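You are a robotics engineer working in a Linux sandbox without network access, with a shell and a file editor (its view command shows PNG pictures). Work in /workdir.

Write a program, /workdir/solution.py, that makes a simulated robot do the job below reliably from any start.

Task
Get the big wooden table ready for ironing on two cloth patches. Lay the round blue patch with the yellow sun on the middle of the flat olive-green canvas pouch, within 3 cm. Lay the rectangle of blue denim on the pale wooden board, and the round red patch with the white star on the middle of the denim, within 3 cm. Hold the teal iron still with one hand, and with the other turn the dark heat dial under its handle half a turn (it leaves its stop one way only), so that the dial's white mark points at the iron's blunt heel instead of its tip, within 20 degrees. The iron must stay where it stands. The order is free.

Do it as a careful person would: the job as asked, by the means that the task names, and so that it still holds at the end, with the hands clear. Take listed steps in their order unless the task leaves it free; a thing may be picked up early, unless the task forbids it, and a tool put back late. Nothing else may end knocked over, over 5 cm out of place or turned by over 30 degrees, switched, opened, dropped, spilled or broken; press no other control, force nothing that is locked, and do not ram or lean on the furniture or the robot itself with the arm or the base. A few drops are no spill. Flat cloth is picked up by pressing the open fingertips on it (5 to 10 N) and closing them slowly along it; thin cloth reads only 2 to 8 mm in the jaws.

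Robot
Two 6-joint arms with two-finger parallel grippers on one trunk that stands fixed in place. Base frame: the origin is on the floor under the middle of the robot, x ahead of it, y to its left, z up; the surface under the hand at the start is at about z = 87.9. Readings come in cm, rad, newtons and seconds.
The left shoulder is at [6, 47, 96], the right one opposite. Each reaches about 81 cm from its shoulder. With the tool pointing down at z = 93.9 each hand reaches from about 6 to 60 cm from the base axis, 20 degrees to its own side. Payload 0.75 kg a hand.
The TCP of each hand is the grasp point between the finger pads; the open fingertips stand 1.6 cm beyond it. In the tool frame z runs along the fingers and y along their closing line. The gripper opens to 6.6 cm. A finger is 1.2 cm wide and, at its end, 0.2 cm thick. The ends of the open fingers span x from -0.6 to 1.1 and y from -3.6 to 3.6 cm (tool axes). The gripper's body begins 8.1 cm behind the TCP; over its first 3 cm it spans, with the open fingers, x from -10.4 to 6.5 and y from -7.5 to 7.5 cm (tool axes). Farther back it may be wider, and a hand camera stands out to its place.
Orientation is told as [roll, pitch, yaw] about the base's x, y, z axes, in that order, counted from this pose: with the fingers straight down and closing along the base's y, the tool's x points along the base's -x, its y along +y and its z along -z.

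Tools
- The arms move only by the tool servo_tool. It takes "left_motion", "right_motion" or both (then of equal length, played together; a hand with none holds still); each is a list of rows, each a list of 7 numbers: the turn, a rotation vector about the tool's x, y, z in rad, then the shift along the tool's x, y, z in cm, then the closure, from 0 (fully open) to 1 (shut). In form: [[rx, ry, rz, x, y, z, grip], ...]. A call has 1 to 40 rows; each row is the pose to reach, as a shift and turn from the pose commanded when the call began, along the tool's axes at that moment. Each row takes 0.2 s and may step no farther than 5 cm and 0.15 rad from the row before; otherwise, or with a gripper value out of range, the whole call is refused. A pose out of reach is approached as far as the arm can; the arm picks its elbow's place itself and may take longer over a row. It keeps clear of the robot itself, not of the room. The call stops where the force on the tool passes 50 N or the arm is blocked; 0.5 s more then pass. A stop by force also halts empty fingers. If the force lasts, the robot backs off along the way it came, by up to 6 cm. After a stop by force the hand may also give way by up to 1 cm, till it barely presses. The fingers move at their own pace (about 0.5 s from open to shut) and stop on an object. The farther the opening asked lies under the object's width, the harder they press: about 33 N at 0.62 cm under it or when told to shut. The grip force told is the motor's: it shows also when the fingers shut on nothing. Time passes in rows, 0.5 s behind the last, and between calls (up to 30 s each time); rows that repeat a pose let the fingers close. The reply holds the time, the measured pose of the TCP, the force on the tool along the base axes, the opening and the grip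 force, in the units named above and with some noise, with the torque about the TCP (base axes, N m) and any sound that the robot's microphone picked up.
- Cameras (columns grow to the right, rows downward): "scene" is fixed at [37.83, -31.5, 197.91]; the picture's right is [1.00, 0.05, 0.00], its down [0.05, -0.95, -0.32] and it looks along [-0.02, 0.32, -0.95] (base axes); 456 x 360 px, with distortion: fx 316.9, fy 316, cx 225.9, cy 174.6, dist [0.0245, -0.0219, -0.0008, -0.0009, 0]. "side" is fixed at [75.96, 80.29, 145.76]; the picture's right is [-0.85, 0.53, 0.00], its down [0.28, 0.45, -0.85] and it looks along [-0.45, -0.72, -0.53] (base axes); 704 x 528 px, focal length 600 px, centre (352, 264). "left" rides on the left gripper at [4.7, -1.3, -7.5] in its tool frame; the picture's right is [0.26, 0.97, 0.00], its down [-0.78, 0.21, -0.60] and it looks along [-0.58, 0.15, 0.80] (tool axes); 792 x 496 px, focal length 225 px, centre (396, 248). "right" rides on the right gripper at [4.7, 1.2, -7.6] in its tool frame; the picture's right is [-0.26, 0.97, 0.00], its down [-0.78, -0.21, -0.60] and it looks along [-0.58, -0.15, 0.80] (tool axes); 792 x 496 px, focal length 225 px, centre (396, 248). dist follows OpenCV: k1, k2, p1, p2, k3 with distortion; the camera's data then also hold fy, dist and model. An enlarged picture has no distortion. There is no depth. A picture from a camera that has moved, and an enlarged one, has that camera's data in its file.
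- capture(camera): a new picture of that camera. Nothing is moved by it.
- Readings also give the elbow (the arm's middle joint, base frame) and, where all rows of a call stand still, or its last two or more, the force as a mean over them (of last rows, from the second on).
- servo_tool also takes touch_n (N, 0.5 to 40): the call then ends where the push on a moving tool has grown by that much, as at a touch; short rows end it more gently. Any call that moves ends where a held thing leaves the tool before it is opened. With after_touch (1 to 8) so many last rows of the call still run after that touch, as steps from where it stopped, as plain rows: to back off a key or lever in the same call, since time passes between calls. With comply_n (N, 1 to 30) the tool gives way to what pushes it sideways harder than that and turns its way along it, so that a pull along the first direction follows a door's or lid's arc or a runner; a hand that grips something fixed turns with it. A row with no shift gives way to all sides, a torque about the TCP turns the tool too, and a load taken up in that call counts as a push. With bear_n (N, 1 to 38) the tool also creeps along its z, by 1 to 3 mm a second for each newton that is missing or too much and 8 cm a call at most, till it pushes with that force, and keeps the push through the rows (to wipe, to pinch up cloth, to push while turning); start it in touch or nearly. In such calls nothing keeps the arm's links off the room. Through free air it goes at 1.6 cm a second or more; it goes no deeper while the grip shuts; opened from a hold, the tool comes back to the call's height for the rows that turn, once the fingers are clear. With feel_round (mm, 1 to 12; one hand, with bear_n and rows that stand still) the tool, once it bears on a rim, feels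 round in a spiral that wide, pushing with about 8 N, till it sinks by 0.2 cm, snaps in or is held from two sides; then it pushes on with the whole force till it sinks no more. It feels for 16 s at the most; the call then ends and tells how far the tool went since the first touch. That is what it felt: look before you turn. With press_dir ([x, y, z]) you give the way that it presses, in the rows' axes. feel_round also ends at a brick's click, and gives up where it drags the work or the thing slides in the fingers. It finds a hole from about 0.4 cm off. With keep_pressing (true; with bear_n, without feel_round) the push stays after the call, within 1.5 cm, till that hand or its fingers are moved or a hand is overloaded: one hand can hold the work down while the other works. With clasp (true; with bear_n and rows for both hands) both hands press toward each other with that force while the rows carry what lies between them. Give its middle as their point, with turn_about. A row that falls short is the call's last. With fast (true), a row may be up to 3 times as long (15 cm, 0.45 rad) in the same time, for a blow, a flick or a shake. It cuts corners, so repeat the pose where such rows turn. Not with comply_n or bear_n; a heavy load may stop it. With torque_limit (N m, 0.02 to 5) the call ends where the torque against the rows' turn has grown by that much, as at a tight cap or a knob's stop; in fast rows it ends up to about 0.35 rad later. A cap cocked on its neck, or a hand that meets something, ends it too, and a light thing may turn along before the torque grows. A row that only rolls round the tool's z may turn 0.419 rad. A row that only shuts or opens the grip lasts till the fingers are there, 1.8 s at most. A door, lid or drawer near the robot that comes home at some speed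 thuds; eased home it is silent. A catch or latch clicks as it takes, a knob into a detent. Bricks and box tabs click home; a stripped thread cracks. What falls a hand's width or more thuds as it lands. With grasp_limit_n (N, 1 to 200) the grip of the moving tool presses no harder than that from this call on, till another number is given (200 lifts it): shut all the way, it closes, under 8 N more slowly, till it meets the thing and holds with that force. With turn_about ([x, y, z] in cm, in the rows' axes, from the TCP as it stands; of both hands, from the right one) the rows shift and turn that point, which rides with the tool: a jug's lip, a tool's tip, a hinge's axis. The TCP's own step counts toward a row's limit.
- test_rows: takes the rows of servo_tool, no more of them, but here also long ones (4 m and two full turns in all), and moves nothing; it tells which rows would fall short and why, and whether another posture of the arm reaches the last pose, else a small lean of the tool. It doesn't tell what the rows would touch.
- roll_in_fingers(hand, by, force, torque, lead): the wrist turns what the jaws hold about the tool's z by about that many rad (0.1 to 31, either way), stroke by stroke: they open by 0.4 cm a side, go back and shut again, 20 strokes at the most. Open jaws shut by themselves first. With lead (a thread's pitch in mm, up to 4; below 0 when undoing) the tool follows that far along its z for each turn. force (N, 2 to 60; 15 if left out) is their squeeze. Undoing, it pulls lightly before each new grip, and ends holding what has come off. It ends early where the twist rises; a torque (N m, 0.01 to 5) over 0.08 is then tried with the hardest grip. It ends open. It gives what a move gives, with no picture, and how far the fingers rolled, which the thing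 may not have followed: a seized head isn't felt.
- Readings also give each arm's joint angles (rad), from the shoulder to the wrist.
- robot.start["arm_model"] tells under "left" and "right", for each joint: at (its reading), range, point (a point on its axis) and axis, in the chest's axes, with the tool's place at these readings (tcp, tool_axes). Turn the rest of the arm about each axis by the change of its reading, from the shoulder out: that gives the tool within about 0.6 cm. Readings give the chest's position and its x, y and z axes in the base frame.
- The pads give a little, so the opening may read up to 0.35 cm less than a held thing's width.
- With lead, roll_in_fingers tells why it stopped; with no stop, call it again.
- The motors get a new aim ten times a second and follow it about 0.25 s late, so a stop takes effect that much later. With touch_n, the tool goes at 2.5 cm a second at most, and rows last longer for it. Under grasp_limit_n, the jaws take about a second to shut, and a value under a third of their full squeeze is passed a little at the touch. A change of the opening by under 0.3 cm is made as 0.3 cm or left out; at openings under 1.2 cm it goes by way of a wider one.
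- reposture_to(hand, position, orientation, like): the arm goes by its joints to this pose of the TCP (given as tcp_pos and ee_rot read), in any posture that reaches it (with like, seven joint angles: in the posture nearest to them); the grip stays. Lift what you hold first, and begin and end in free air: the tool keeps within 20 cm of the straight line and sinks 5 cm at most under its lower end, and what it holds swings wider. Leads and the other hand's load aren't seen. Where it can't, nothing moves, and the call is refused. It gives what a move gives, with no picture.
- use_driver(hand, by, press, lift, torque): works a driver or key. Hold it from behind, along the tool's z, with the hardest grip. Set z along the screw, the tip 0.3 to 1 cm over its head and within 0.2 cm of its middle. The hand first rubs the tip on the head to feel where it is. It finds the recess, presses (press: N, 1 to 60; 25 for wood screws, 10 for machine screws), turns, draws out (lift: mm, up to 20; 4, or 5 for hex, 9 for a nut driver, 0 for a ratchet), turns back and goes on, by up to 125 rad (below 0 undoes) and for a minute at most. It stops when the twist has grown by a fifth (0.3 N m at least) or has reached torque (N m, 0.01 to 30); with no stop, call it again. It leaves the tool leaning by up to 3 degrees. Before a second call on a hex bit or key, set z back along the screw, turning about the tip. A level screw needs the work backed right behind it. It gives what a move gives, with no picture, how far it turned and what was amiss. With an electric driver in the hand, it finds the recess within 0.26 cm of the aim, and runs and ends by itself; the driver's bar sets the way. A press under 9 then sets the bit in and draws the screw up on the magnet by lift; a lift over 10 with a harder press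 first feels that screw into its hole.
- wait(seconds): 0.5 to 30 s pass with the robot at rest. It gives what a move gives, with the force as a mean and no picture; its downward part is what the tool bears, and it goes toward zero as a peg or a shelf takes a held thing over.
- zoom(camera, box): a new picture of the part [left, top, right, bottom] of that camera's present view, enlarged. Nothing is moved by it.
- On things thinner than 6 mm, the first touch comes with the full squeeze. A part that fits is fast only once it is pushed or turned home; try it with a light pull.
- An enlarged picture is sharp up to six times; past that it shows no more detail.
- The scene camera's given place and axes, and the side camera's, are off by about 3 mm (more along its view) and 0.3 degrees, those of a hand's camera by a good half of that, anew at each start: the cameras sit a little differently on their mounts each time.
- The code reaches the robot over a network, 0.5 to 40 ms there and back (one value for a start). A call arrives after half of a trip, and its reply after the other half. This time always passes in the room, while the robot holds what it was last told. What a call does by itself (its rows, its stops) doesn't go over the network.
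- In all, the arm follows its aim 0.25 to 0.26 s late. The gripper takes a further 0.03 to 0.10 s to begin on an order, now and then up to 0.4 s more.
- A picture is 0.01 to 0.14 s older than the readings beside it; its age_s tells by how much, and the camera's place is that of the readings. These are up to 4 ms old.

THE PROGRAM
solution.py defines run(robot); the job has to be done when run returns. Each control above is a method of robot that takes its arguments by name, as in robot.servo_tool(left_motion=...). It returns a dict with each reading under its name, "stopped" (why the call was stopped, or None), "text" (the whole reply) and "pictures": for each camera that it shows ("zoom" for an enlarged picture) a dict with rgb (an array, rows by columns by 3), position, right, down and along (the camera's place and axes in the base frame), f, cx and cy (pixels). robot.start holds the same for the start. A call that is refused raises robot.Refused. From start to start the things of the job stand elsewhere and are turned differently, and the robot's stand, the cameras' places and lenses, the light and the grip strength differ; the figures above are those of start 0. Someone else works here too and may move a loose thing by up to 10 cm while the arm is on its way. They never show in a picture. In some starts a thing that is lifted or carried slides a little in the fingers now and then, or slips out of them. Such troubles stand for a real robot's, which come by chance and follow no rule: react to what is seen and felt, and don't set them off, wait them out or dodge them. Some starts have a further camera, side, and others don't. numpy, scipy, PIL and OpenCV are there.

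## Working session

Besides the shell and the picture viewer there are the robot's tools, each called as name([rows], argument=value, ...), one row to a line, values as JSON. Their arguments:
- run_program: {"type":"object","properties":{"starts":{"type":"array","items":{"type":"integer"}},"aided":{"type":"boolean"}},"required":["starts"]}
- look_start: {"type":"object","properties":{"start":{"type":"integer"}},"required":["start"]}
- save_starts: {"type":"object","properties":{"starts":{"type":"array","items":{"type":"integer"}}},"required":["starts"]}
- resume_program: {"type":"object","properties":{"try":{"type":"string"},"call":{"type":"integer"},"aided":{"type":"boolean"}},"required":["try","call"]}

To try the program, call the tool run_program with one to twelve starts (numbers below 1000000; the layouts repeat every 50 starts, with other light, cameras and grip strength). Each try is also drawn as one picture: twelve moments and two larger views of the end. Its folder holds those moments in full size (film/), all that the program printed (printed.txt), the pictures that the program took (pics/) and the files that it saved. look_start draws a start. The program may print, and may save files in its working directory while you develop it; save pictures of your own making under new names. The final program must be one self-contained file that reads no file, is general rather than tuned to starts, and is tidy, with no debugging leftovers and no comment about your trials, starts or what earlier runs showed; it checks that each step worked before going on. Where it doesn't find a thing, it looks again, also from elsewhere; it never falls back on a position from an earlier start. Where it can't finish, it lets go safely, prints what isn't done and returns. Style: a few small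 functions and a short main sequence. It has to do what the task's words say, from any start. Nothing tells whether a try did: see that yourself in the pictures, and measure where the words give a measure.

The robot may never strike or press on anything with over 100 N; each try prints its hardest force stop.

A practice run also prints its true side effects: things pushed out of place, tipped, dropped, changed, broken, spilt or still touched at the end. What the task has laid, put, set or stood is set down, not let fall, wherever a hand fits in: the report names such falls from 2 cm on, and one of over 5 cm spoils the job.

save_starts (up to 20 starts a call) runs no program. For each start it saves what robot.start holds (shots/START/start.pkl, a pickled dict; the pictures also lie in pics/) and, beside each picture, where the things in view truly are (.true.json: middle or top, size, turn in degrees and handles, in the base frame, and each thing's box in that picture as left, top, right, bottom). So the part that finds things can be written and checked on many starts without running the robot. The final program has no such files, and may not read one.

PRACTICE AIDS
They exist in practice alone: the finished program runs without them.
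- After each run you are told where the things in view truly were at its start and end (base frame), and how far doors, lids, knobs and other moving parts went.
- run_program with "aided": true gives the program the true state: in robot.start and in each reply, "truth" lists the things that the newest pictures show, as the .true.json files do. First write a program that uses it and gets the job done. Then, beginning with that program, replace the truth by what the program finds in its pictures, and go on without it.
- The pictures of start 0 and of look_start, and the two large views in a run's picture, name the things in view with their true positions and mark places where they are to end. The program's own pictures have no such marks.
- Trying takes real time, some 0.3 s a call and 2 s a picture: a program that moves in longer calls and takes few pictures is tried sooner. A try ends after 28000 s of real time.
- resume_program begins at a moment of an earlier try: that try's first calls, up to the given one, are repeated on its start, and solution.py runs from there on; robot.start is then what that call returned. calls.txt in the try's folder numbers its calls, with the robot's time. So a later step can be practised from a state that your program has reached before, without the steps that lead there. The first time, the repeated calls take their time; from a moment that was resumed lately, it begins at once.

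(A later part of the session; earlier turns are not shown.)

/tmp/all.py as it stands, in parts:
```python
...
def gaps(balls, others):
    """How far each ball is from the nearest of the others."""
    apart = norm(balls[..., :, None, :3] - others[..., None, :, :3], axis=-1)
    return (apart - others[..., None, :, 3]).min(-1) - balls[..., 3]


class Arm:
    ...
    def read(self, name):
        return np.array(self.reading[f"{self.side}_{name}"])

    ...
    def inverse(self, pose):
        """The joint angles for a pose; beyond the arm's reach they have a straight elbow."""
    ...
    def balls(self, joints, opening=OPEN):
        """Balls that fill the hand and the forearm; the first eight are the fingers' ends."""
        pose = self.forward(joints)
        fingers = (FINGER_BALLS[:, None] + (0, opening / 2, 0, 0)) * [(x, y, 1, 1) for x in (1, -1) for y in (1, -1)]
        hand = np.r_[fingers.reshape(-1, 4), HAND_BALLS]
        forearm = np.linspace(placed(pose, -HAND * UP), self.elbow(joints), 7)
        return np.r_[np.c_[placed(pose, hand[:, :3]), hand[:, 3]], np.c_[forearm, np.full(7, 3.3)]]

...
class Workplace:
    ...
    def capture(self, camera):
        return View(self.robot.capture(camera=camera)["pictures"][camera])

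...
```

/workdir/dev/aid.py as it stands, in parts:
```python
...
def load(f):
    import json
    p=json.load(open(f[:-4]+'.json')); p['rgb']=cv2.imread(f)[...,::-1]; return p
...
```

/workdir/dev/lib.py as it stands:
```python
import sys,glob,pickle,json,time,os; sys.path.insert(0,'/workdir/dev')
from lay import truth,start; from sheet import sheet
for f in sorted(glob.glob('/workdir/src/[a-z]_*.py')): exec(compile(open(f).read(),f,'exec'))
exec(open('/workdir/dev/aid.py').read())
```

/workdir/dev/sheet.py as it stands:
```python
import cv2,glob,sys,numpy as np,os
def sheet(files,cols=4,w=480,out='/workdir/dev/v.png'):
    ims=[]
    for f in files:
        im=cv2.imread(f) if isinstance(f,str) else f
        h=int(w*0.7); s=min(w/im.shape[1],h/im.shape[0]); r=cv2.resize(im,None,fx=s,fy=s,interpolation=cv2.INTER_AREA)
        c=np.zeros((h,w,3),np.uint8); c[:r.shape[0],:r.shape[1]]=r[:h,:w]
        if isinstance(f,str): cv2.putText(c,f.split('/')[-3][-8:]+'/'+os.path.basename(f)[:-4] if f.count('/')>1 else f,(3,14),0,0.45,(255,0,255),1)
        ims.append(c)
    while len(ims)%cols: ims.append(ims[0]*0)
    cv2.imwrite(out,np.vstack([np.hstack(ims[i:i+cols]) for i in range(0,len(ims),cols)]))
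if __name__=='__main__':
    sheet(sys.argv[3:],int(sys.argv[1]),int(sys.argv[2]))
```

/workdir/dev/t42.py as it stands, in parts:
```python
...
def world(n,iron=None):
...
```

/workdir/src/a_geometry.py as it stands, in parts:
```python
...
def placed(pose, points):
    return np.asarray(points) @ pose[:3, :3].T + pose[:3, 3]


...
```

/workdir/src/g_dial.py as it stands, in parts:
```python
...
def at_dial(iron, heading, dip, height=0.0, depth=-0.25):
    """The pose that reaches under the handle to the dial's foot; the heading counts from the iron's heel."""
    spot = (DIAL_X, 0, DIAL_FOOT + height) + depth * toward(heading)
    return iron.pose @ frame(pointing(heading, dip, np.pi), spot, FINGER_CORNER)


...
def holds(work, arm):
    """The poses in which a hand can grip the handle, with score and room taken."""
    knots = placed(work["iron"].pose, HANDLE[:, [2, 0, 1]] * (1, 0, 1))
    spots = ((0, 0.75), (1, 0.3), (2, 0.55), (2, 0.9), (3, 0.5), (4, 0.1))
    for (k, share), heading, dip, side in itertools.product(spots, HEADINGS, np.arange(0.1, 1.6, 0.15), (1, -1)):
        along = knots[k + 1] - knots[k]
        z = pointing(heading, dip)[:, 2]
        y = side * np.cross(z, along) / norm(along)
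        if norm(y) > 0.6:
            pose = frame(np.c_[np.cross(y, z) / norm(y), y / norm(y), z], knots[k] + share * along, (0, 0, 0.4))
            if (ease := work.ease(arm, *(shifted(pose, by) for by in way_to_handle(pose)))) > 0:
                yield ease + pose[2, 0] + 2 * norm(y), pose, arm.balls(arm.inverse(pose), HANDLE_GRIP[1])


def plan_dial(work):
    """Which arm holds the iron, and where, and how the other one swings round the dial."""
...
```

View /workdir/runs/075_start401/film.png

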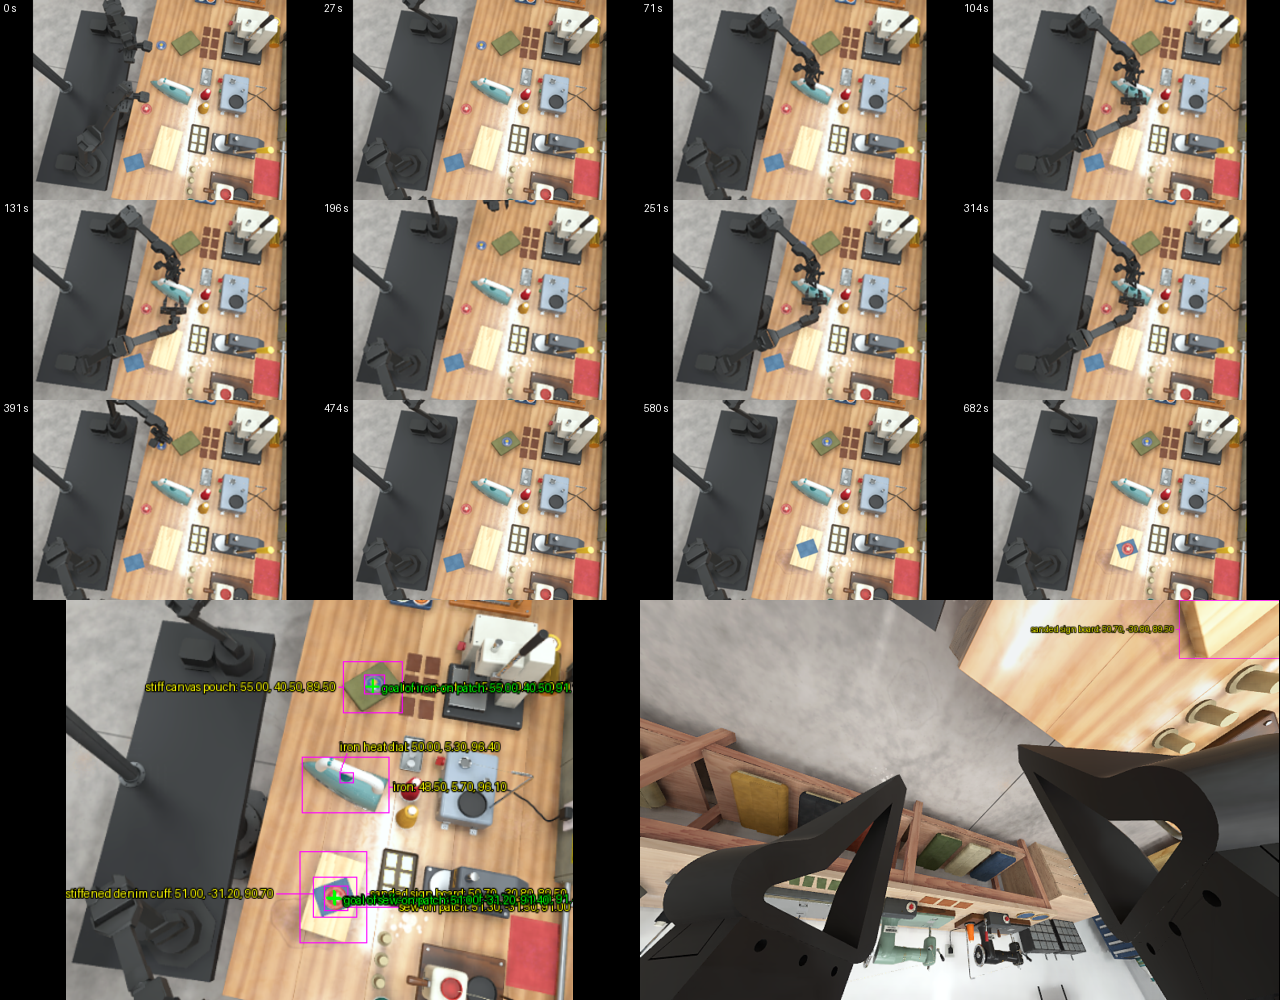

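```bash
cd /workdir; cp solution.py dev/final_075.py; dev/mk m19; cat dev/m19.py
```

```text
1368 solution.py
_mt=mark_turn
def mark_turn(view,iron,expected):
    t=_mt(view,iron,expected); NP[0]+=1; log('   MARK',NP[0],None if t is None else round(np.degrees(t)),'exp',round(np.degrees(expected)),'true',TR.get('iron heat dial',{}).get('now'))
    cv2.imwrite(f'mark{NP[0]:03d}.jpg',draw(view,[iron])); return t
_init=Setback.__init__
def _si(s,*a): log('SETBACK',*a); _init(s,*a)
Setback.__init__=_si
_survey=Workplace.survey; PUT=[]
def _wrap(f):
    def g(work,arm,name,*a):
        f(work,arm,name,*a); PUT.append((name,heading_of(arm.pose[:3,2] if a else -arm.pose[:3,0]),np.round(a,1),round(np.arcsin(-arm.pose[2,2]),2)))
    return g
put_by_faces=_wrap(put_by_faces)
def survey(w):
    _survey(w); s=''
    while PUT and TR:
        n,h,a,d=PUT.pop(); s=f'PUT {n[:3]} '+str((about_z(-h)@(np.array(TR[TRUE[n]]['centre'])-TR[TRUE[BASES[n][-1]]]['centre']))[:2].round(1))+f' {a} {d}'
    log('SURVEY',*[f'{off_centre(w,n):.1f}' for n in BASES],round(np.degrees(w.dial_turn)),'' if w.mark_seen else '?',*w.missing,s)
Workplace.survey=survey
_run=run
def run(robot):
    _run(Spy(robot))
STEPS[:]=['dial']
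```

run_program(starts=[401], aided=true)

```text
start 401: the program ran to its end; ended at 263 s after 142 calls; force stops 0; side effects: none; picture: runs/076_start401/film.png
truly, at the start (base frame, cm): iron-on patch middle [38.5, 37.0, 88.7], turned 4.0 degrees; stiff canvas pouch middle [55.0, 40.5, 89.5], turned 42.0 degrees; stiffened denim cuff middle [32.6, -41.9, 88.7], turned 114.0 degrees; sanded sign board middle [50.7, -30.8, 89.5], turned 81.0 degrees; sew-on patch middle [34.9, -8.7, 88.7], turned -23.0 degrees; iron middle [48.3, 6.0, 96.1], turned -15.0 degrees; iron heat dial middle [49.7, 5.7, 96.4], turned to 0.0 degrees (shut 0.0, open 270.0)
truly, at the end (base frame, cm): iron-on patch middle [38.5, 37.0, 88.7], turned 4.0 degrees; stiff canvas pouch middle [55.0, 40.5, 89.5], turned 42.0 degrees; stiffened denim cuff middle [32.6, -41.9, 88.7], turned 114.0 degrees; sanded sign board middle [50.7, -30.8, 89.5], turned 81.0 degrees; sew-on patch middle [34.9, -8.7, 88.7], turned -23.0 degrees; iron middle [48.2, 5.9, 96.1], turned -15.0 degrees; iron heat dial middle [49.6, 5.6, 96.4], turned to 179.7 degrees (shut 0.0, open 270.0)
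truly, parts that move: iron heat dial turns from 0 (shut) to 270 (open) degrees: 0 at the start, 0 to 182.3 on the way, 179.7 at the end; foil press ram slides from 0 (shut) to 61 (open) mm: -0 at the start, -0 to -0 on the way, -0 at the end; bobbin winder start button slides from 0 (shut) to 4 (open) mm: -0 at the start, -0 to -0 on the way, -0 at the end; bobbin winder power switch turns from 0 (shut) to 90 (open) degrees: 0 at the start, 0 to 0 on the way, 0 at the end; yarn winder crank turns from 0 (shut) to 360 (open) degrees: 0 at the start, 0 to 0 on the way, 0 at the end; yarn winder spindle turns from 0 (shut) to 360 (open) degrees: 0 at the start, 0 to 0 on the way, 0 at the end
The table is ready for ironing.
```

```bash
cd /workdir; dev/mk; dev/lk 076_start401 14 60 | head -70; sed -n 55,80p runs/075_start401/calls.txt | tr '\n' ';'; ls runs/075_start401/pics | head -70 | tr '\n' ' '
```

```text
1277 solution.py
15 57.8 l travel<approach 40 [ -4.5 -33.4 0.6 0. ] [48.46,44.12,116.04] F [-14.7,0.5,-10.1] gap 6.6 0.1 
16 64.9 l travel<approach 33 [-32.7 -1.2 7.2 0. ] [48.59,10.73,112.49] F [-16.5,13.1,-8.4] gap 6.6 0.0 
 err [ 0.5 -0.2 -1.3] [ -8 28 -10 30 1 -9]
 look 7 [-0.2 0.3 -0.6] [-2.3 -0.1 3.1] iron m0.76 s0.95 at [48.4 6.6] 345 d0.3 true [48.3,6.0,96.1] yaw -15.0 tilt 0 |tab 1.0 0.4
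18 68.9 l glide<settle 6 [-1.1 -0.6 4.4 0. ] [49.01,9.25,108.61] F [3.7,-1.8,7.4] gap 6.6 0.0 
 err [-0.1 -0.1 -0.1] [-2 2 -3 1 4 -4]
 look 8 [-0. 0.1 0.1] [-0.1 -0.1 0.2] iron m0.73 s0.90 at [48.4 6.6] 345 d0.0 true [48.3,6.0,96.1] yaw -15.0 tilt 0 |tab 1.0 0.4
20 71.4 l glide<settle 5 [-0.2 -0.4 3.4 0. ] [49.83,8.15,105.57] F [2.8,-0.7,7.3] gap 6.6 0.0 
 err [0.1 0. 0.1] [ 0 2 -9 2 6 -2]
 look 9 [-0.1 0. -0.2] [ 0.1 0. -0.1] iron m0.74 s0.82 at [48.4 6.6] 345 d0.1 true [48.3,6.0,96.1] yaw -15.0 tilt 0 |tab 1.0 0.4
22 74.2 l glide<settle 6 [0.6 0.4 4. 0. ] [51.13,6.16,102.0] F [-12.0,9.7,-2.4] gap 6.6 0.0 
 err [0. 0.1 0.2] [ 1 -5 5 -1 -5 10]
23 75.1 l glide<settle 2 [-0.2 -0.1 0.2 0. ] [51.1,6.05,101.53] F [-20.3,15.4,-7.0] gap 6.6 0.1 
 err [ 0. -0. -0.3] [ 0 6 -2 2 3 -5]
24 76.0 l glide<settle 2 [ 0.6 0.8 -2.3 0. ] [51.02,5.94,102.0] F [22.4,-18.7,7.1] gap 6.6 0.1 
 err [-0.1 -0.1 0.1] [ 0 -1 2 -4 -3 6]
25 77.9 l set_jaws<grip 1 [ 0. -0. 0. 1.] [51.14,6.09,101.86] F [19.8,-14.1,3.1] gap 2.94 19.6 
26 78.8 r set_jaws 1 [0. 0. 0. 0.2] [21.77,-64.32,115.51] F [7.9,-7.6,9.7] gap 5.31 0.1 
27 87.8 r travel<approach 40 [ 2.2 41.8 5.6 0.2] [50.39,-33.94,110.42] F [-13.9,-1.5,-4.0] gap 5.31 0.1 
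28 94.5 r travel<approach 31 [18.6 1.8 23.3 0.2] [48.18,-5.02,104.03] F [-13.2,-9.7,-0.1] gap 5.31 0.1 
 err [-0.1 0.2 -1.6] [ 6 16 6 -25 -7 -5]
 look 10 [ 0.9 -0.7 0. ] [ 3.6 1.2 -0. ] iron m0.75 s0.77 at [48.1 6.6] 344 d0.3 true [48.3,5.9,96.1] yaw -15.0 tilt 0 |tab 1.0 0.3
30 98.5 r glide<settle 7 [-4. -1.4 4.4 0.2] [47.4,-2.11,99.31] F [4.2,0.6,4.9] gap 5.31 0.1 
 err [-0.1 0. 0. ] [0 0 1 4 5 0]
 look 11 [ 0.2 -0.1 0.1] [ 0.2 0.2 -0. ] iron m0.69 s0.81 at [48.1 6.6] 344 d0.0 true [48.3,5.9,96.1] yaw -15.0 tilt 0 |tab 1.0 0.2
32 101.0 r glide<settle 6 [0.3 0. 4. 0.2] [47.76,1.44,97.26] F [-15.2,-14.8,1.2] gap 5.31 0.1 
 err [ 0. -0. -0.3] [ 0 4 0 -2 -1 5]
33 101.9 r glide<settle 2 [ 2.6 -0. -1.2 0.2] [47.77,1.67,97.55] F [-0.5,-1.3,-7.9] gap 5.31 0.0 
 err [ 0. 0.1 -0.1] [ 2 4 -4 2 -2 -1]
 look 12 [0.1 0.1 0.2] [-0.2 -0.2 -0. ] iron m0.73 s0.77 at [48.1 6.5] 344 d0.2 true [48.3,5.9,96.1] yaw -15.0 tilt 0 |tab 1.0 0.1
35 104.5 r glide<settle 6 [-2. -0.1 4.2 0.2] [48.32,4.75,96.93] F [-16.6,-16.7,1.7] gap 5.31 0.1 
 err [ 0.1 -0.1 0.1] [ 0 -3 -3 -18 -1 10]
 look 13 [0. 0. 0.] [-0.4 0.2 0. ] iron m0.76 s0.55 at [48.1 6.5] 344 d0.0 true [48.3,5.9,96.1] yaw -15.0 tilt 0 
 MARK 14 0 exp 0 true 0.0
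38 107.6 r swing 8 [-0.2 0.7 0.1 0.2] [48.82,4.91,96.67] F [-24.6,-16.7,0.1] gap 5.31 0.0 
 err [-0.1 0.1 -0.1] [ 2 -1 4 2 -2 -1]
 look 15 [ 0.1 -0. 0. ] [ 0.2 0. -0. ] iron m0.86 s0.44 at [48.1 6.5] 344 d0.0 true [48.3,5.9,96.1] yaw -15.0 tilt 0 
 MARK 16 0 exp 0 true 0.0
41 109.6 r glide<settle 2 [ 0.1 -0.1 0.8 0.2] [48.84,5.43,96.37] F [-22.0,-18.1,0.6] gap 5.31 0.1 
 err [ 0.1 -0. 0.1] [-2 5 -9 0 5 0]
42 112.1 r touch_down<stroke 10 [-0. -0. 0. 0.2] [49.01,5.65,95.72] F [5.2,3.4,7.7] gap 5.31 0.0 
43 113.4 r set_jaws<grip 1 [ 0. -0. -0. 1.] [48.79,5.82,95.71] F [-1.1,-1.3,7.4] gap 4.03 19.4 
44 116.5 r swing<stroke 13 [ 2.4 -0.9 -1.2 1. ] [47.87,5.65,96.16] F [15.5,17.4,-4.1] gap 4.03 19.6 
 err [-0.3 0. 0.2] [ 1 -7 1 -39 -1 40]
45 117.5 r set_jaws<stroke 1 [-0. -0. 0. 0.2] [48.07,5.43,96.15] F [12.0,12.6,-5.3] gap 5.31 0.0 
46 118.6 r glide<settle 3 [ 0.4 -0.2 -0.9 0.2] [47.58,4.91,96.28] F [13.9,12.8,-7.1] gap 5.35 0.0 
 err [ 0. -0. -0.6] [ 1 6 0 -16 -7 1]
47 119.5 r glide<settle 2 [ 0.6 -0.1 -0.2 0.2] [47.5,5.0,96.38] F [9.3,11.6,-5.9] gap 5.35 0.1 
 err [-0.1 0. -0.5] [ 1 6 2 5 0 -1]
48 120.4 r glide<settle 2 [ 0.9 0.2 -0.2 0.2] [47.49,4.86,96.61] F [2.1,3.3,-7.6] gap 5.35 0.1 
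 err [-0.2 0. -0.2] [ 0 0 2 -23 5 17]
 look 17 [ 0.1 -0. -0.2] [-0. 0.5 -0.2] iron m0.76 s0.65 at [48.1 6.6] 344 d0.1 true [48.3,5.9,96.1] yaw -15.0 tilt 0 
 MARK 18 32 exp 30 true 31.1
51 124.7 r swing 13 [-2.4 1.1 1.4 0.2] [48.85,4.92,96.75] F [-23.9,-17.0,0.1] gap 5.35 0.1 
 err [0.2 0. 0.5] [-1 0 -9 6 0 0]
 look 19 [-0. 0. 0.2] [ 0.2 -0.5 0.1] iron m0.85 s0.44 at [48.2 6.5] 343 d0.1 true [48.3,5.9,96.1] yaw -15.0 tilt 0 
 MARK 20 32 exp 32 true 31.1
54 126.7 r glide<settle 2 [-0.5 -0.3 0.9 0.2] [48.77,5.35,96.6] F [6.4,4.9,5.1] gap 5.35 0.0 
 err [ 0.1 -0. 0.4] [-2 0 -4 11 5 -7]
55 127.6 r glide<settle 2 [-0.6 -0.2 0.1 0.2] [48.67,5.31,96.13] F [1.3,0.0,4.2] gap 5.35 0.2 
 err [-0. -0.1 -0.2] [ 0 1 2 -2 2 0]
56 128.5 r glide<settle 2 [ 1.4 0.2 -0.4 0.2] [48.68,5.33,95.91] F [-15.1,-11.5,-1.7] gap 5.35 0.1 
 err [-0. -0.1 -0.4] [ 0 1 7 -2 -4 2]
57 131.0 r touch_down<stroke 10 [-0.8 -0. 0.4 0.2] [48.79,5.53,95.73] F [-5.0,-4.4,8.3] gap 5.35 0.0 
58 132.3 r set_jaws<grip 1 [-0. -0. -0. 1.] [48.71,5.64,95.72] F [7.6,2.8,8.6] gap 4.03 19.7 
59 135.4 r swing<stroke 13 [ 2.7 -1. -1.2 1. ] [47.74,5.49,96.15] F [11.3,10.8,-2.4] gap 4.03 19.6 
 err [-0.1 -0.1 0.1] [ -1 -6 5 -14 3 14]
60 136.3 r set_jaws<stroke 1 [ 0. 0. -0. 0.2] [47.95,5.36,96.18] F [11.2,10.2,-4.7] gap 5.31 0.0 
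55 118.5 s zoom;56 121.7 s servo_tool;57 121.7 s capture;58 122.4 s zoom;59 123.5 s servo_tool;60 126.0 s servo_tool;61 127.8 s servo_tool;62 128.7 s servo_tool;63 131.2 s servo_tool;64 131.9 s servo_tool;65 133.0 s servo_tool;66 135.5 s servo_tool;67 136.2 s servo_tool;68 145.2 s servo_tool;69 152.7 s servo_tool;70 161.7 s servo_tool;71 169.0 s servo_tool;72 169.0 s capture;73 170.2 s zoom;74 171.1 s zoom;75 171.9 s zoom;76 172.5 s zoom;77 172.8 s zoom;78 173.1 s zoom;79 195.9 s servo_tool;80 203.4 s servo_tool;000_left.json 000_left.png 000_right.json 000_right.png 000_scene.json 000_scene.png 000_side.json 000_side.png 001_scene.json 001_scene.png 010_scene.json 010_scene.png 011_zoom.json 011_zoom.png 012_zoom.json 012_zoom.png 013_zoom.json 013_zoom.png 014_zoom.json 014_zoom.png 015_zoom.json 015_zoom.png 016_zoom.json 016_zoom.png 021_left.json 021_left.png 026_left.json 026_left.png 028_left.json 028_left.png 039_right.json 039_right.png 042_right.json 042_right.png 045_right.json 045_right.png 049_right.json 049_right.png 050_zoom.json 050_zoom.png 053_right.json 053_right.png 054_zoom.json 054_zoom.png 066_right.json 066_right.png 067_zoom.json 067_zoom.png 069_right.json 069_right.png 070_zoom.json 070_zoom.png 088_scene.json 088_scene.png 089_zoom.json 089_zoom.png 090_zoom.json 090_zoom.png 091_zoom.json 091_zoom.png 092_zoom.json 092_zoom.png 093_zoom.json 093_zoom.png 094_zoom.json 094_zoom.png 098_left.json 098_left.png 102_left.json 102_left.png 
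```

```bash
cd /workdir; cat > solution.py <<'E'
import cv2
def run(robot):
    s=robot.start
    for k in ('time_s','left_finger_gap','left_gripper_force','left_contact_force','left_tcp_pos','right_finger_gap','right_gripper_force','right_contact_force','stopped'): print(k,s.get(k))
    robot.capture(camera='left'); robot.capture(camera='right')
    r=robot.wait(seconds=1)
    for k in ('left_finger_gap','left_gripper_force','right_finger_gap'): print(k,r.get(k))
E
sed -n 18,56p runs/075_start401/calls.txt | tr '\n' ';'
```

```text
18 63.3 s servo_tool;19 64.2 s servo_tool;20 65.1 s servo_tool;21 65.1 s capture;22 67.5 s servo_tool;23 67.5 s capture;24 70.0 s servo_tool;25 70.9 s servo_tool;26 71.8 s servo_tool;27 73.7 s servo_tool;28 74.4 s servo_tool;29 83.3 s servo_tool;30 90.2 s servo_tool;31 90.2 s capture;32 93.9 s servo_tool;33 94.8 s servo_tool;34 94.8 s capture;35 97.0 s servo_tool;36 97.0 s capture;37 99.2 s servo_tool;38 100.1 s servo_tool;39 101.0 s servo_tool;40 101.0 s capture;41 101.7 s zoom;42 104.1 s servo_tool;43 104.1 s capture;44 104.9 s zoom;45 105.9 s servo_tool;46 106.8 s servo_tool;47 107.8 s servo_tool;48 110.3 s servo_tool;49 111.4 s servo_tool;50 115.2 s servo_tool;51 115.9 s servo_tool;52 116.8 s servo_tool;53 117.7 s servo_tool;54 117.7 s capture;55 118.5 s zoom;56 121.7 s servo_tool;
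```

resume_program(try="075_start401", call=62)

```text
start 401: the program ran to its end; ended at 130 s after 3 calls; force stops 0; side effects: iron is still touched; picture: runs/077_start401/film.png
truly, at the start (base frame, cm): iron-on patch middle [38.5, 37.0, 88.7], turned 4.0 degrees; stiff canvas pouch middle [55.0, 40.5, 89.5], turned 42.0 degrees; stiffened denim cuff middle [32.6, -41.9, 88.7], turned 114.0 degrees; sanded sign board middle [50.7, -30.8, 89.5], turned 81.0 degrees; sew-on patch middle [34.9, -8.7, 88.7], turned -23.0 degrees; iron middle [48.3, 6.0, 96.1], turned -15.0 degrees; iron heat dial middle [49.7, 5.7, 96.4], turned to 0.0 degrees (shut 0.0, open 270.0)
truly, at the end (base frame, cm): iron-on patch middle [38.5, 37.0, 88.7], turned 4.0 degrees; stiff canvas pouch middle [55.0, 40.5, 89.5], turned 42.0 degrees; stiffened denim cuff middle [32.6, -41.9, 88.7], turned 114.0 degrees; sanded sign board middle [50.7, -30.8, 89.5], turned 81.0 degrees; sew-on patch middle [34.9, -8.7, 88.7], turned -23.0 degrees; iron middle [48.4, 5.9, 96.1], turned -16.0 degrees; iron heat dial middle [49.9, 5.5, 96.4], turned to 34.0 degrees (shut 0.0, open 270.0); thread cone middle [70.8, 4.9, 94.3], turned 111.0 degrees; thread cone middle [70.3, -4.1, 94.3], turned 23.0 degrees; wound bobbin middle [70.4, 14.3, 89.5], turned -93.0 degrees; steel bobbin middle [70.6, 17.9, 89.5], turned -93.0 degrees; bobbin dish middle [70.6, 17.9, 89.1], turned -93.0 degrees; steel bobbin middle [70.8, 21.5, 89.5], turned -93.0 degrees; brass tag middle [67.1, -17.8, 89.0], turned -92.0 degrees; bobbin winder start button middle [79.4, 8.4, 92.5], slid to -0.0 (shut 0.0, open 0.4); bobbin winder power switch middle [79.3, 15.4, 92.5], turned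 to 0.0 degrees (shut 0.0, open 90.0)
truly, parts that move: iron heat dial turns from 0 (shut) to 270 (open) degrees: 0 at the start, 0 to 34 on the way, 34 at the end; foil press ram slides from 0 (shut) to 61 (open) mm: -0 at the start, -0 to -0 on the way, -0 at the end; bobbin winder start button slides from 0 (shut) to 4 (open) mm: -0 at the start, -0 to -0 on the way, -0 at the end; bobbin winder power switch turns from 0 (shut) to 90 (open) degrees: 0 at the start, 0 to 0 on the way, 0 at the end
time_s 128.7
left_finger_gap 0.0
left_gripper_force 25.5
left_contact_force [-10.4, 7.9, -5.3]
left_tcp_pos [51.61, 6.78, 103.79]
right_finger_gap 6.6
right_gripper_force 0.1
right_contact_force [-7.4, -5.6, -0.9]
stopped None
left_finger_gap 0.0
left_gripper_force 26.1
right_finger_gap 6.6
```

resume_program(try="075_start401", call=64)

```text
start 401: the program ran to its end; ended at 133 s after 3 calls; force stops 0; side effects: iron is still touched; picture: runs/078_start401/film.png
truly, at the start (base frame, cm): iron-on patch middle [38.5, 37.0, 88.7], turned 4.0 degrees; stiff canvas pouch middle [55.0, 40.5, 89.5], turned 42.0 degrees; stiffened denim cuff middle [32.6, -41.9, 88.7], turned 114.0 degrees; sanded sign board middle [50.7, -30.8, 89.5], turned 81.0 degrees; sew-on patch middle [34.9, -8.7, 88.7], turned -23.0 degrees; iron middle [48.3, 6.0, 96.1], turned -15.0 degrees; iron heat dial middle [49.7, 5.7, 96.4], turned to 0.0 degrees (shut 0.0, open 270.0)
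truly, at the end (base frame, cm): iron-on patch middle [38.5, 37.0, 88.7], turned 4.0 degrees; stiff canvas pouch middle [55.0, 40.5, 89.5], turned 42.0 degrees; stiffened denim cuff middle [32.6, -41.9, 88.7], turned 114.0 degrees; sanded sign board middle [50.7, -30.8, 89.5], turned 81.0 degrees; sew-on patch middle [34.9, -8.7, 88.7], turned -23.0 degrees; iron middle [48.4, 5.9, 96.1], turned -16.0 degrees; iron heat dial middle [49.9, 5.5, 96.4], turned to 34.0 degrees (shut 0.0, open 270.0); thread cone middle [70.3, -4.1, 94.3], turned 23.0 degrees; thread cone middle [70.8, 4.9, 94.3], turned 111.0 degrees; brass tag middle [67.1, -17.8, 89.0], turned -92.0 degrees; wound bobbin middle [70.4, 14.3, 89.5], turned -93.0 degrees; steel bobbin middle [70.6, 17.9, 89.5], turned -93.0 degrees; bobbin dish middle [70.6, 17.9, 89.1], turned -93.0 degrees; brass tag middle [66.8, -23.0, 89.0], turned -90.0 degrees; steel bobbin middle [70.8, 21.5, 89.5], turned -93.0 degrees; brass tag middle [71.9, -18.0, 89.0], turned -91.0 degrees
truly, parts that move: iron heat dial turns from 0 (shut) to 270 (open) degrees: 0 at the start, 0 to 34 on the way, 34 at the end; bobbin winder start button slides from 0 (shut) to 4 (open) mm: -0 at the start, -0 to -0 on the way, -0 at the end; bobbin winder power switch turns from 0 (shut) to 90 (open) degrees: 0 at the start, 0 to 0 on the way, 0 at the end
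time_s 131.9
left_finger_gap 0.0
left_gripper_force 25.5
left_contact_force [-11.0, 8.6, -5.7]
left_tcp_pos [51.61, 6.79, 103.78]
right_finger_gap 6.6
right_gripper_force 0.1
right_contact_force [23.0, 15.7, -4.2]
stopped None
left_finger_gap 0.0
left_gripper_force 25.7
right_finger_gap 6.6
```

```bash
cd /workdir; python3 - <<'E'
import json,glob
for f in sorted(glob.glob('runs/075_start401/pics/0[2-7]*_left.json')): print(f[-14:], json.load(open(f))['position'])
E
P=runs/075_start401/pics; python3 dev/sheet.py 3 520 $P/028_left.png $P/039_right.png $P/045_right.png $P/053_right.png $P/066_right.png $P/069_right.png runs/077_start401/pics/*_left.png; ls runs/077_start401/pics
```

```text
/021_left.json [50.95, 14.38, 120.19]
/026_left.json [52.03, 13.03, 116.44]
/028_left.json [52.64, 11.84, 113.17]
078_left.json
078_left.png
079_right.json
079_right.png
```

resume_program(try="075_start401", call=27)

```text
start 401: the program ran to its end; ended at 75 s after 3 calls; force stops 0; side effects: iron is still touched; picture: runs/079_start401/film.png
truly, at the start (base frame, cm): iron-on patch middle [38.5, 37.0, 88.7], turned 4.0 degrees; stiff canvas pouch middle [55.0, 40.5, 89.5], turned 42.0 degrees; stiffened denim cuff middle [32.6, -41.9, 88.7], turned 114.0 degrees; sanded sign board middle [50.7, -30.8, 89.5], turned 81.0 degrees; sew-on patch middle [34.9, -8.7, 88.7], turned -23.0 degrees; iron middle [48.3, 6.0, 96.1], turned -15.0 degrees; iron heat dial middle [49.7, 5.7, 96.4], turned to 0.0 degrees (shut 0.0, open 270.0)
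truly, at the end (base frame, cm): iron-on patch middle [38.5, 37.0, 88.7], turned 4.0 degrees; stiff canvas pouch middle [55.0, 40.5, 89.5], turned 42.0 degrees; stiffened denim cuff middle [32.6, -41.9, 88.7], turned 114.0 degrees; sanded sign board middle [50.7, -30.8, 89.5], turned 81.0 degrees; sew-on patch middle [34.9, -8.7, 88.7], turned -23.0 degrees; iron middle [48.3, 5.9, 96.1], turned -16.0 degrees; iron heat dial middle [49.7, 5.5, 96.4], turned to 0.0 degrees (shut 0.0, open 270.0); thread cone middle [70.8, 4.9, 94.3], turned 111.0 degrees; thread cone middle [70.3, -4.1, 94.3], turned 23.0 degrees; wound bobbin middle [70.4, 14.3, 89.5], turned -93.0 degrees; steel bobbin middle [70.6, 17.9, 89.5], turned -93.0 degrees; bobbin dish middle [70.6, 17.9, 89.1], turned -93.0 degrees; steel bobbin middle [70.8, 21.5, 89.5], turned -93.0 degrees; bobbin winder start button middle [79.4, 8.4, 92.5], slid to -0.0 (shut 0.0, open 0.4); bobbin winder power switch middle [79.3, 15.4, 92.5], turned to 0.0 degrees (shut 0.0, open 90.0); brass tag middle [67.1, -17.8, 89.0], turned -92.0 degrees
truly, parts that move: iron heat dial turns from 0 (shut) to 270 (open) degrees: 0 at the start, 0 to 0 on the way, 0 at the end; foil press ram slides from 0 (shut) to 61 (open) mm: -0 at the start, -0 to -0 on the way, -0 at the end; bobbin winder start button slides from 0 (shut) to 4 (open) mm: -0 at the start, -0 to -0 on the way, -0 at the end; bobbin winder power switch turns from 0 (shut) to 90 (open) degrees: 0 at the start, 0 to 0 on the way, 0 at the end
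time_s 73.7
left_finger_gap 2.87
left_gripper_force 19.2
left_contact_force [3.1, -1.7, 1.1]
left_tcp_pos [51.27, 6.34, 102.71]
right_finger_gap 6.6
right_gripper_force 0.1
right_contact_force [6.9, -8.2, 9.2]
stopped None
left_finger_gap 2.87
left_gripper_force 19.7
right_finger_gap 6.6
```

resume_program(try="075_start401", call=52)

```text
start 401: the program ran to its end; ended at 118 s after 3 calls; force stops 0; side effects: iron is still touched; picture: runs/080_start401/film.png
truly, at the start (base frame, cm): iron-on patch middle [38.5, 37.0, 88.7], turned 4.0 degrees; stiff canvas pouch middle [55.0, 40.5, 89.5], turned 42.0 degrees; stiffened denim cuff middle [32.6, -41.9, 88.7], turned 114.0 degrees; sanded sign board middle [50.7, -30.8, 89.5], turned 81.0 degrees; sew-on patch middle [34.9, -8.7, 88.7], turned -23.0 degrees; iron middle [48.3, 6.0, 96.1], turned -15.0 degrees; iron heat dial middle [49.7, 5.7, 96.4], turned to 0.0 degrees (shut 0.0, open 270.0)
truly, at the end (base frame, cm): iron-on patch middle [38.5, 37.0, 88.7], turned 4.0 degrees; stiff canvas pouch middle [55.0, 40.5, 89.5], turned 42.0 degrees; stiffened denim cuff middle [32.6, -41.9, 88.7], turned 114.0 degrees; sanded sign board middle [50.7, -30.8, 89.5], turned 81.0 degrees; sew-on patch middle [34.9, -8.7, 88.7], turned -23.0 degrees; iron middle [48.4, 5.9, 96.1], turned -16.0 degrees; iron heat dial middle [49.8, 5.5, 96.4], turned to 30.3 degrees (shut 0.0, open 270.0); thread cone middle [70.8, 4.9, 94.3], turned 111.0 degrees; thread cone middle [70.3, -4.1, 94.3], turned 23.0 degrees; wound bobbin middle [70.4, 14.3, 89.5], turned -93.0 degrees; steel bobbin middle [70.6, 17.9, 89.5], turned -93.0 degrees; bobbin dish middle [70.6, 17.9, 89.1], turned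 -93.0 degrees; steel bobbin middle [70.8, 21.5, 89.5], turned -93.0 degrees; brass tag middle [67.1, -17.8, 89.0], turned -92.0 degrees; bobbin winder start button middle [79.4, 8.4, 92.5], slid to -0.0 (shut 0.0, open 0.4); bobbin winder power switch middle [79.3, 15.4, 92.5], turned to 0.0 degrees (shut 0.0, open 90.0)
truly, parts that move: iron heat dial turns from 0 (shut) to 270 (open) degrees: 0 at the start, 0 to 30.3 on the way, 30.3 at the end; bobbin winder start button slides from 0 (shut) to 4 (open) mm: -0 at the start, -0 to -0 on the way, -0 at the end; bobbin winder power switch turns from 0 (shut) to 90 (open) degrees: 0 at the start, 0 to 0 on the way, 0 at the end
time_s 116.8
left_finger_gap 2.77
left_gripper_force 19.5
left_contact_force [2.9, 0.1, 1.1]
left_tcp_pos [51.38, 6.47, 102.85]
right_finger_gap 5.28
right_gripper_force 0.0
right_contact_force [12.7, 15.8, -7.4]
stopped None
left_finger_gap 2.77
left_gripper_force 19.2
right_finger_gap 5.28
```

View /workdir/dev/v.png

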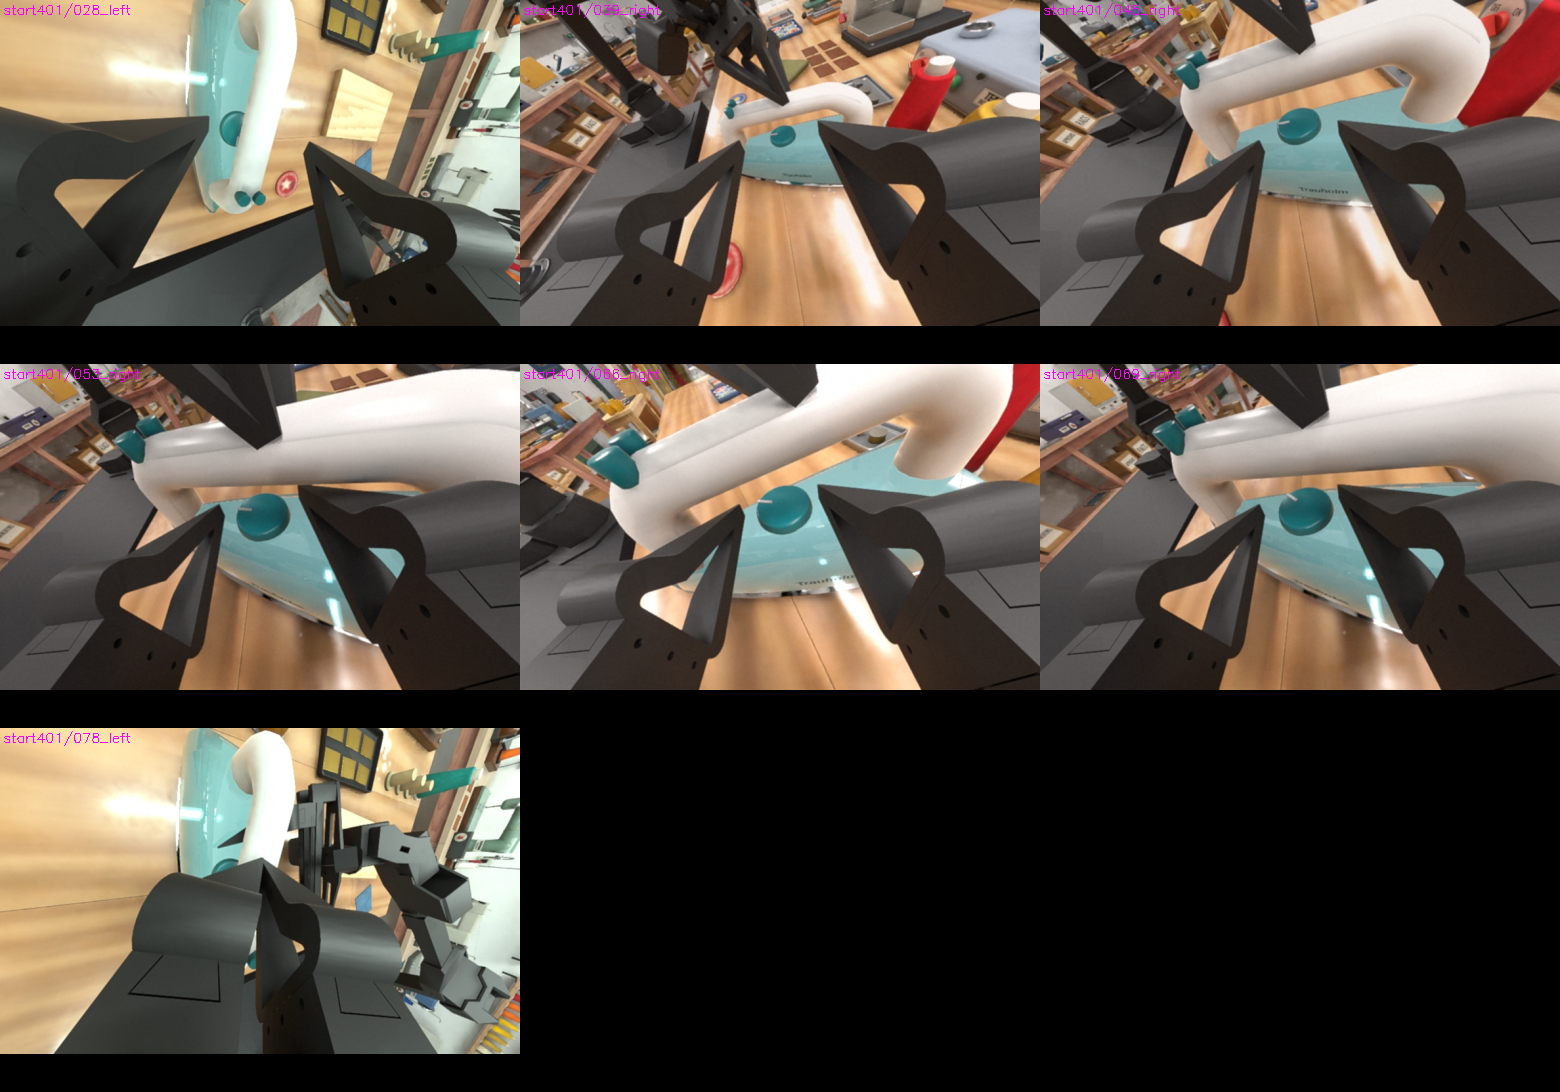

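```bash
cd /workdir; dev/mk; cat dev/t42.py; nproc; ls shots | tr '\n' ' '; grep -h "set_jaws<grip" runs/074_start*/log.txt | grep -E "gap (2|3\.[0-7])" | sed -E 's/  +/ /g' | cut -c1-130
```

```text
1277 solution.py
from lib import *
def world(n,iron=None):
    st=start(0)
    class R: start=st
    w=Workplace.__new__(Workplace); w.arms=[Arm(R,'left'),Arm(R,'right')]; w.missing=[]
    w.things={'table':find_table(View(start(n)['pictures']['scene']),88.),**true_things(truth(n))}
    dz=88-w.things['iron'].at[2]
    for k,t in w.things.items():
        if k!='table': t.at[2]+=dz
    return w
if __name__=='__main__':
  for n in range(30):
    w=world(n); i=w['iron']; s=f'{n} {i.at[:2]} {np.degrees(i.yaw):.0f} '
    try:
        h,hold,t,(dip,lo,hi)=plan_dial(w); s+=f'-> turner {t.side[0]} {dip} {np.degrees([lo,hi])} hold {placed(inv(i.pose),hold[:3,3]).round(1)} z {hold[2,2]:.1f} x {hold[2,0]:.1f} y {hold[2,1]:.1f} q {h.inverse(hold)} apart {min(gaps(h.balls(h.inverse(hold),4.6),t.balls(t.inverse(at_dial(i,k,dip)),5.3)).min() for k in (lo,hi)):.1f}'
    except Setback as e: s+='NONE'
    print(s)
2
0 1 10 11 12 13 14 15 16 17 18 19 2 20 200 201 202 203 204 205 206 207 208 209 21 210 211 212 213 214 215 216 217 218 219 22 220 221 222 223 224 225 226 227 228 229 23 24 25 250 251 252 253 254 255 256 257 258 259 26 260 261 262 263 264 265 266 267 268 269 27 270 271 272 273 274 275 276 277 278 279 28 29 3 4 5 6 7 8 9 25 59.2 r set_jaws<grip<turn_dial 1 [0. 0. 0. 1.] [41.36, 2.73, 99.0] F [-4.4, -6.6, 2.2] gap 3.78 19.4 
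23 64.9 r set_jaws<grip<turn_dial 1 [0. 0. 0. 1.] [33.85, 8.9, 96.96] F [-1.4, -4.6, 4.1] gap 3.54 19.5 
24 63.0 r set_jaws<grip<turn_dial 1 [-0. -0. 0. 1.] [40.15, -1.75, 98.11] F [0.6, 0.3, 5.0] gap 3.34 18.1 
23 60.6 l set_jaws<grip<turn_dial 1 [ 0. -0. 0. 1.] [44.19, 21.85, 99.05] F [4.7, -1.7, 0.0] gap 3.35 18.8 
27 62.2 l set_jaws<grip<turn_dial 1 [-0. 0. 0. 1.] [42.28, 4.82, 99.56] F [6.2, -11.4, -0.8] gap 3.5 21.1 
29 61.9 r set_jaws<grip<turn_dial 1 [ 0. -0. 0. 1.] [27.98, 15.92, 97.85] F [4.0, 18.2, -0.7] gap 3.52 22.1 
24 57.7 r set_jaws<grip<turn_dial 1 [ 0. -0. -0. 1.] [34.8, 11.84, 97.94] F [5.0, 20.5, 0.0] gap 3.46 17.8 
29 69.3 r set_jaws<grip<turn_dial 1 [ 0. -0. 0. 1.] [43.88, 5.84, 96.81] F [6.7, 4.3, 4.8] gap 3.41 19.4 
23 60.9 r set_jaws<grip<turn_dial 1 [ 0. -0. 0. 1.] [37.36, 13.54, 98.79] F [-6.1, -17.1, 0.5] gap 3.51 18.8 
```

```bash
cd /workdir; head -12 dev/lib.py; cat > dev/t50.py <<'E'
import sys,lib
from t42 import *
import solution as S
src=open('/workdir/src/g_dial.py').read()
d=sys.argv[1]
G=plan_dial.__globals__
exec(src.replace('(0, 0, 0.4)',f'(0, 0, {d})'),G)
for n in range(30):
    w=world(n); i=w['iron']; s=f'{n} '
    try:
        h,hold,t,(dip,lo,hi)=G['plan_dial'](w); s+=f'{t.side[0]} {dip} {np.degrees(hi-lo):.0f} {placed(inv(i.pose),hold[:3,3])[[0,2]].round(0)} z{hold[2,2]:.1f} a{min(gaps(h.balls(h.inverse(hold),4.6),t.balls(t.inverse(at_dial(i,k,dip)),5.3)).min() for k in (lo,hi)):.1f}'
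    except Setback as e: s+='NONE'
    print(s,flush=True)
E
cd dev; (OMP_NUM_THREADS=1 python3 t50.py 0.4 > /tmp/a.txt &  OMP_NUM_THREADS=1 python3 t50.py 0 > /tmp/b.txt; wait); paste /tmp/a.txt /tmp/b.txt
```

```text
import sys,glob,pickle,json,time,os; sys.path.insert(0,'/workdir/dev')
from lay import truth,start; from sheet import sheet
for f in sorted(glob.glob('/workdir/src/[a-z]_*.py')): exec(compile(open(f).read(),f,'exec'))
exec(open('/workdir/dev/aid.py').read())
0 l 0.34 32 [12. 11.] z-0.4 a3.0	0 l 0.34 32 [12. 11.] z-0.4 a3.2
1 r 0.34 30 [ 3. 13.] z-0.8 a2.3	1 r 0.34 30 [-6. 10.] z-0.4 a1.5
2 l 0.4 32 [12. 11.] z-0.2 a3.0	2 l 0.4 30 [12. 11.] z-0.4 a3.0
3 l 0.34 20 [12. 11.] z-0.4 a3.3	3 l 0.34 20 [12. 11.] z-0.4 a3.1
4 l 0.4 32 [12. 11.] z-0.4 a2.9	4 l 0.4 32 [12. 11.] z-0.4 a2.7
5 l 0.4 32 [-6. 10.] z-0.2 a2.1	5 l 0.4 32 [-6. 10.] z-0.2 a1.8
6 l 0.34 28 [12. 11.] z-0.5 a3.0	6 l 0.34 25 [12. 11.] z-0.5 a3.0
7 l 0.4 27 [-6. 10.] z-0.2 a1.6	7 l 0.4 27 [-6. 10.] z-0.2 a1.2
8 l 0.34 32 [-6. 10.] z-0.2 a2.4	8 l 0.34 32 [-6. 10.] z-0.2 a1.9
9 l 0.34 32 [-6. 10.] z-0.5 a1.6	9 l 0.34 32 [-6. 10.] z-0.5 a1.3
10 l 0.34 32 [-6. 10.] z-0.5 a2.4	10 l 0.34 32 [-6. 10.] z-0.5 a2.0
11 l 0.34 32 [-6. 10.] z-0.4 a1.8	11 l 0.34 32 [-6. 10.] z-0.5 a1.6
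12 r 0.34 27 [12. 11.] z-0.4 a3.4	12 r 0.34 27 [12. 11.] z-0.4 a3.0
13 l 0.34 28 [12. 11.] z-0.5 a3.0	13 l 0.34 28 [12. 11.] z-0.5 a2.8
14 r 0.34 32 [ 3. 13.] z-0.8 a2.4	14 r 0.34 32 [ 3. 13.] z-0.8 a2.0
15 r 0.34 22 [12. 11.] z-0.4 a3.0	15 r 0.34 22 [12. 11.] z-0.4 a3.5
16 r 0.4 32 [12. 11.] z-0.4 a3.1	16 r 0.4 32 [12. 11.] z-0.4 a2.8
17 l 0.34 32 [12. 11.] z-0.5 a2.9	17 l 0.34 32 [12. 11.] z-0.5 a2.7
18 l 0.34 32 [12. 11.] z-0.4 a3.3	18 l 0.34 32 [12. 11.] z-0.4 a3.0
19 r 0.34 17 [ 7. 13.] z-0.4 a2.7	19 r 0.34 17 [ 7. 13.] z-0.4 a2.6
20 l 0.4 32 [-6. 10.] z-0.5 a2.2	20 l 0.4 32 [-6. 10.] z-0.5 a1.9
21 l 0.4 27 [12. 11.] z-0.4 a3.2	21 l 0.4 27 [12. 11.] z-0.5 a3.0
22 l 0.4 32 [-6. 10.] z-0.4 a1.9	22 l 0.4 32 [-6. 10.] z-0.4 a1.6
23 l 0.34 32 [-6. 10.] z-0.5 a1.9	23 l 0.34 32 [-6. 10.] z-0.5 a1.8
24 l 0.34 28 [-6. 10.] z-0.5 a1.0	24 l 0.4 25 [-6. 10.] z-0.5 a1.0
25 l 0.34 32 [ 3. 13.] z-0.8 a2.3	25 l 0.34 32 [ 3. 13.] z-0.8 a1.9
26 l 0.34 30 [-6. 10.] z-0.5 a2.4	26 l 0.34 30 [-6. 10.] z-0.5 a2.1
27 l 0.34 25 [-6. 10.] z-0.4 a2.5	27 l 0.34 25 [-6. 10.] z-0.4 a2.2
28 l 0.4 32 [-6. 10.] z-0.4 a2.1	28 l 0.4 32 [-6. 10.] z-0.4 a1.9
29 l 0.4 32 [-6. 10.] z-0.6 a2.0	29 l 0.4 32 [-6. 10.] z-0.4 a1.4
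```

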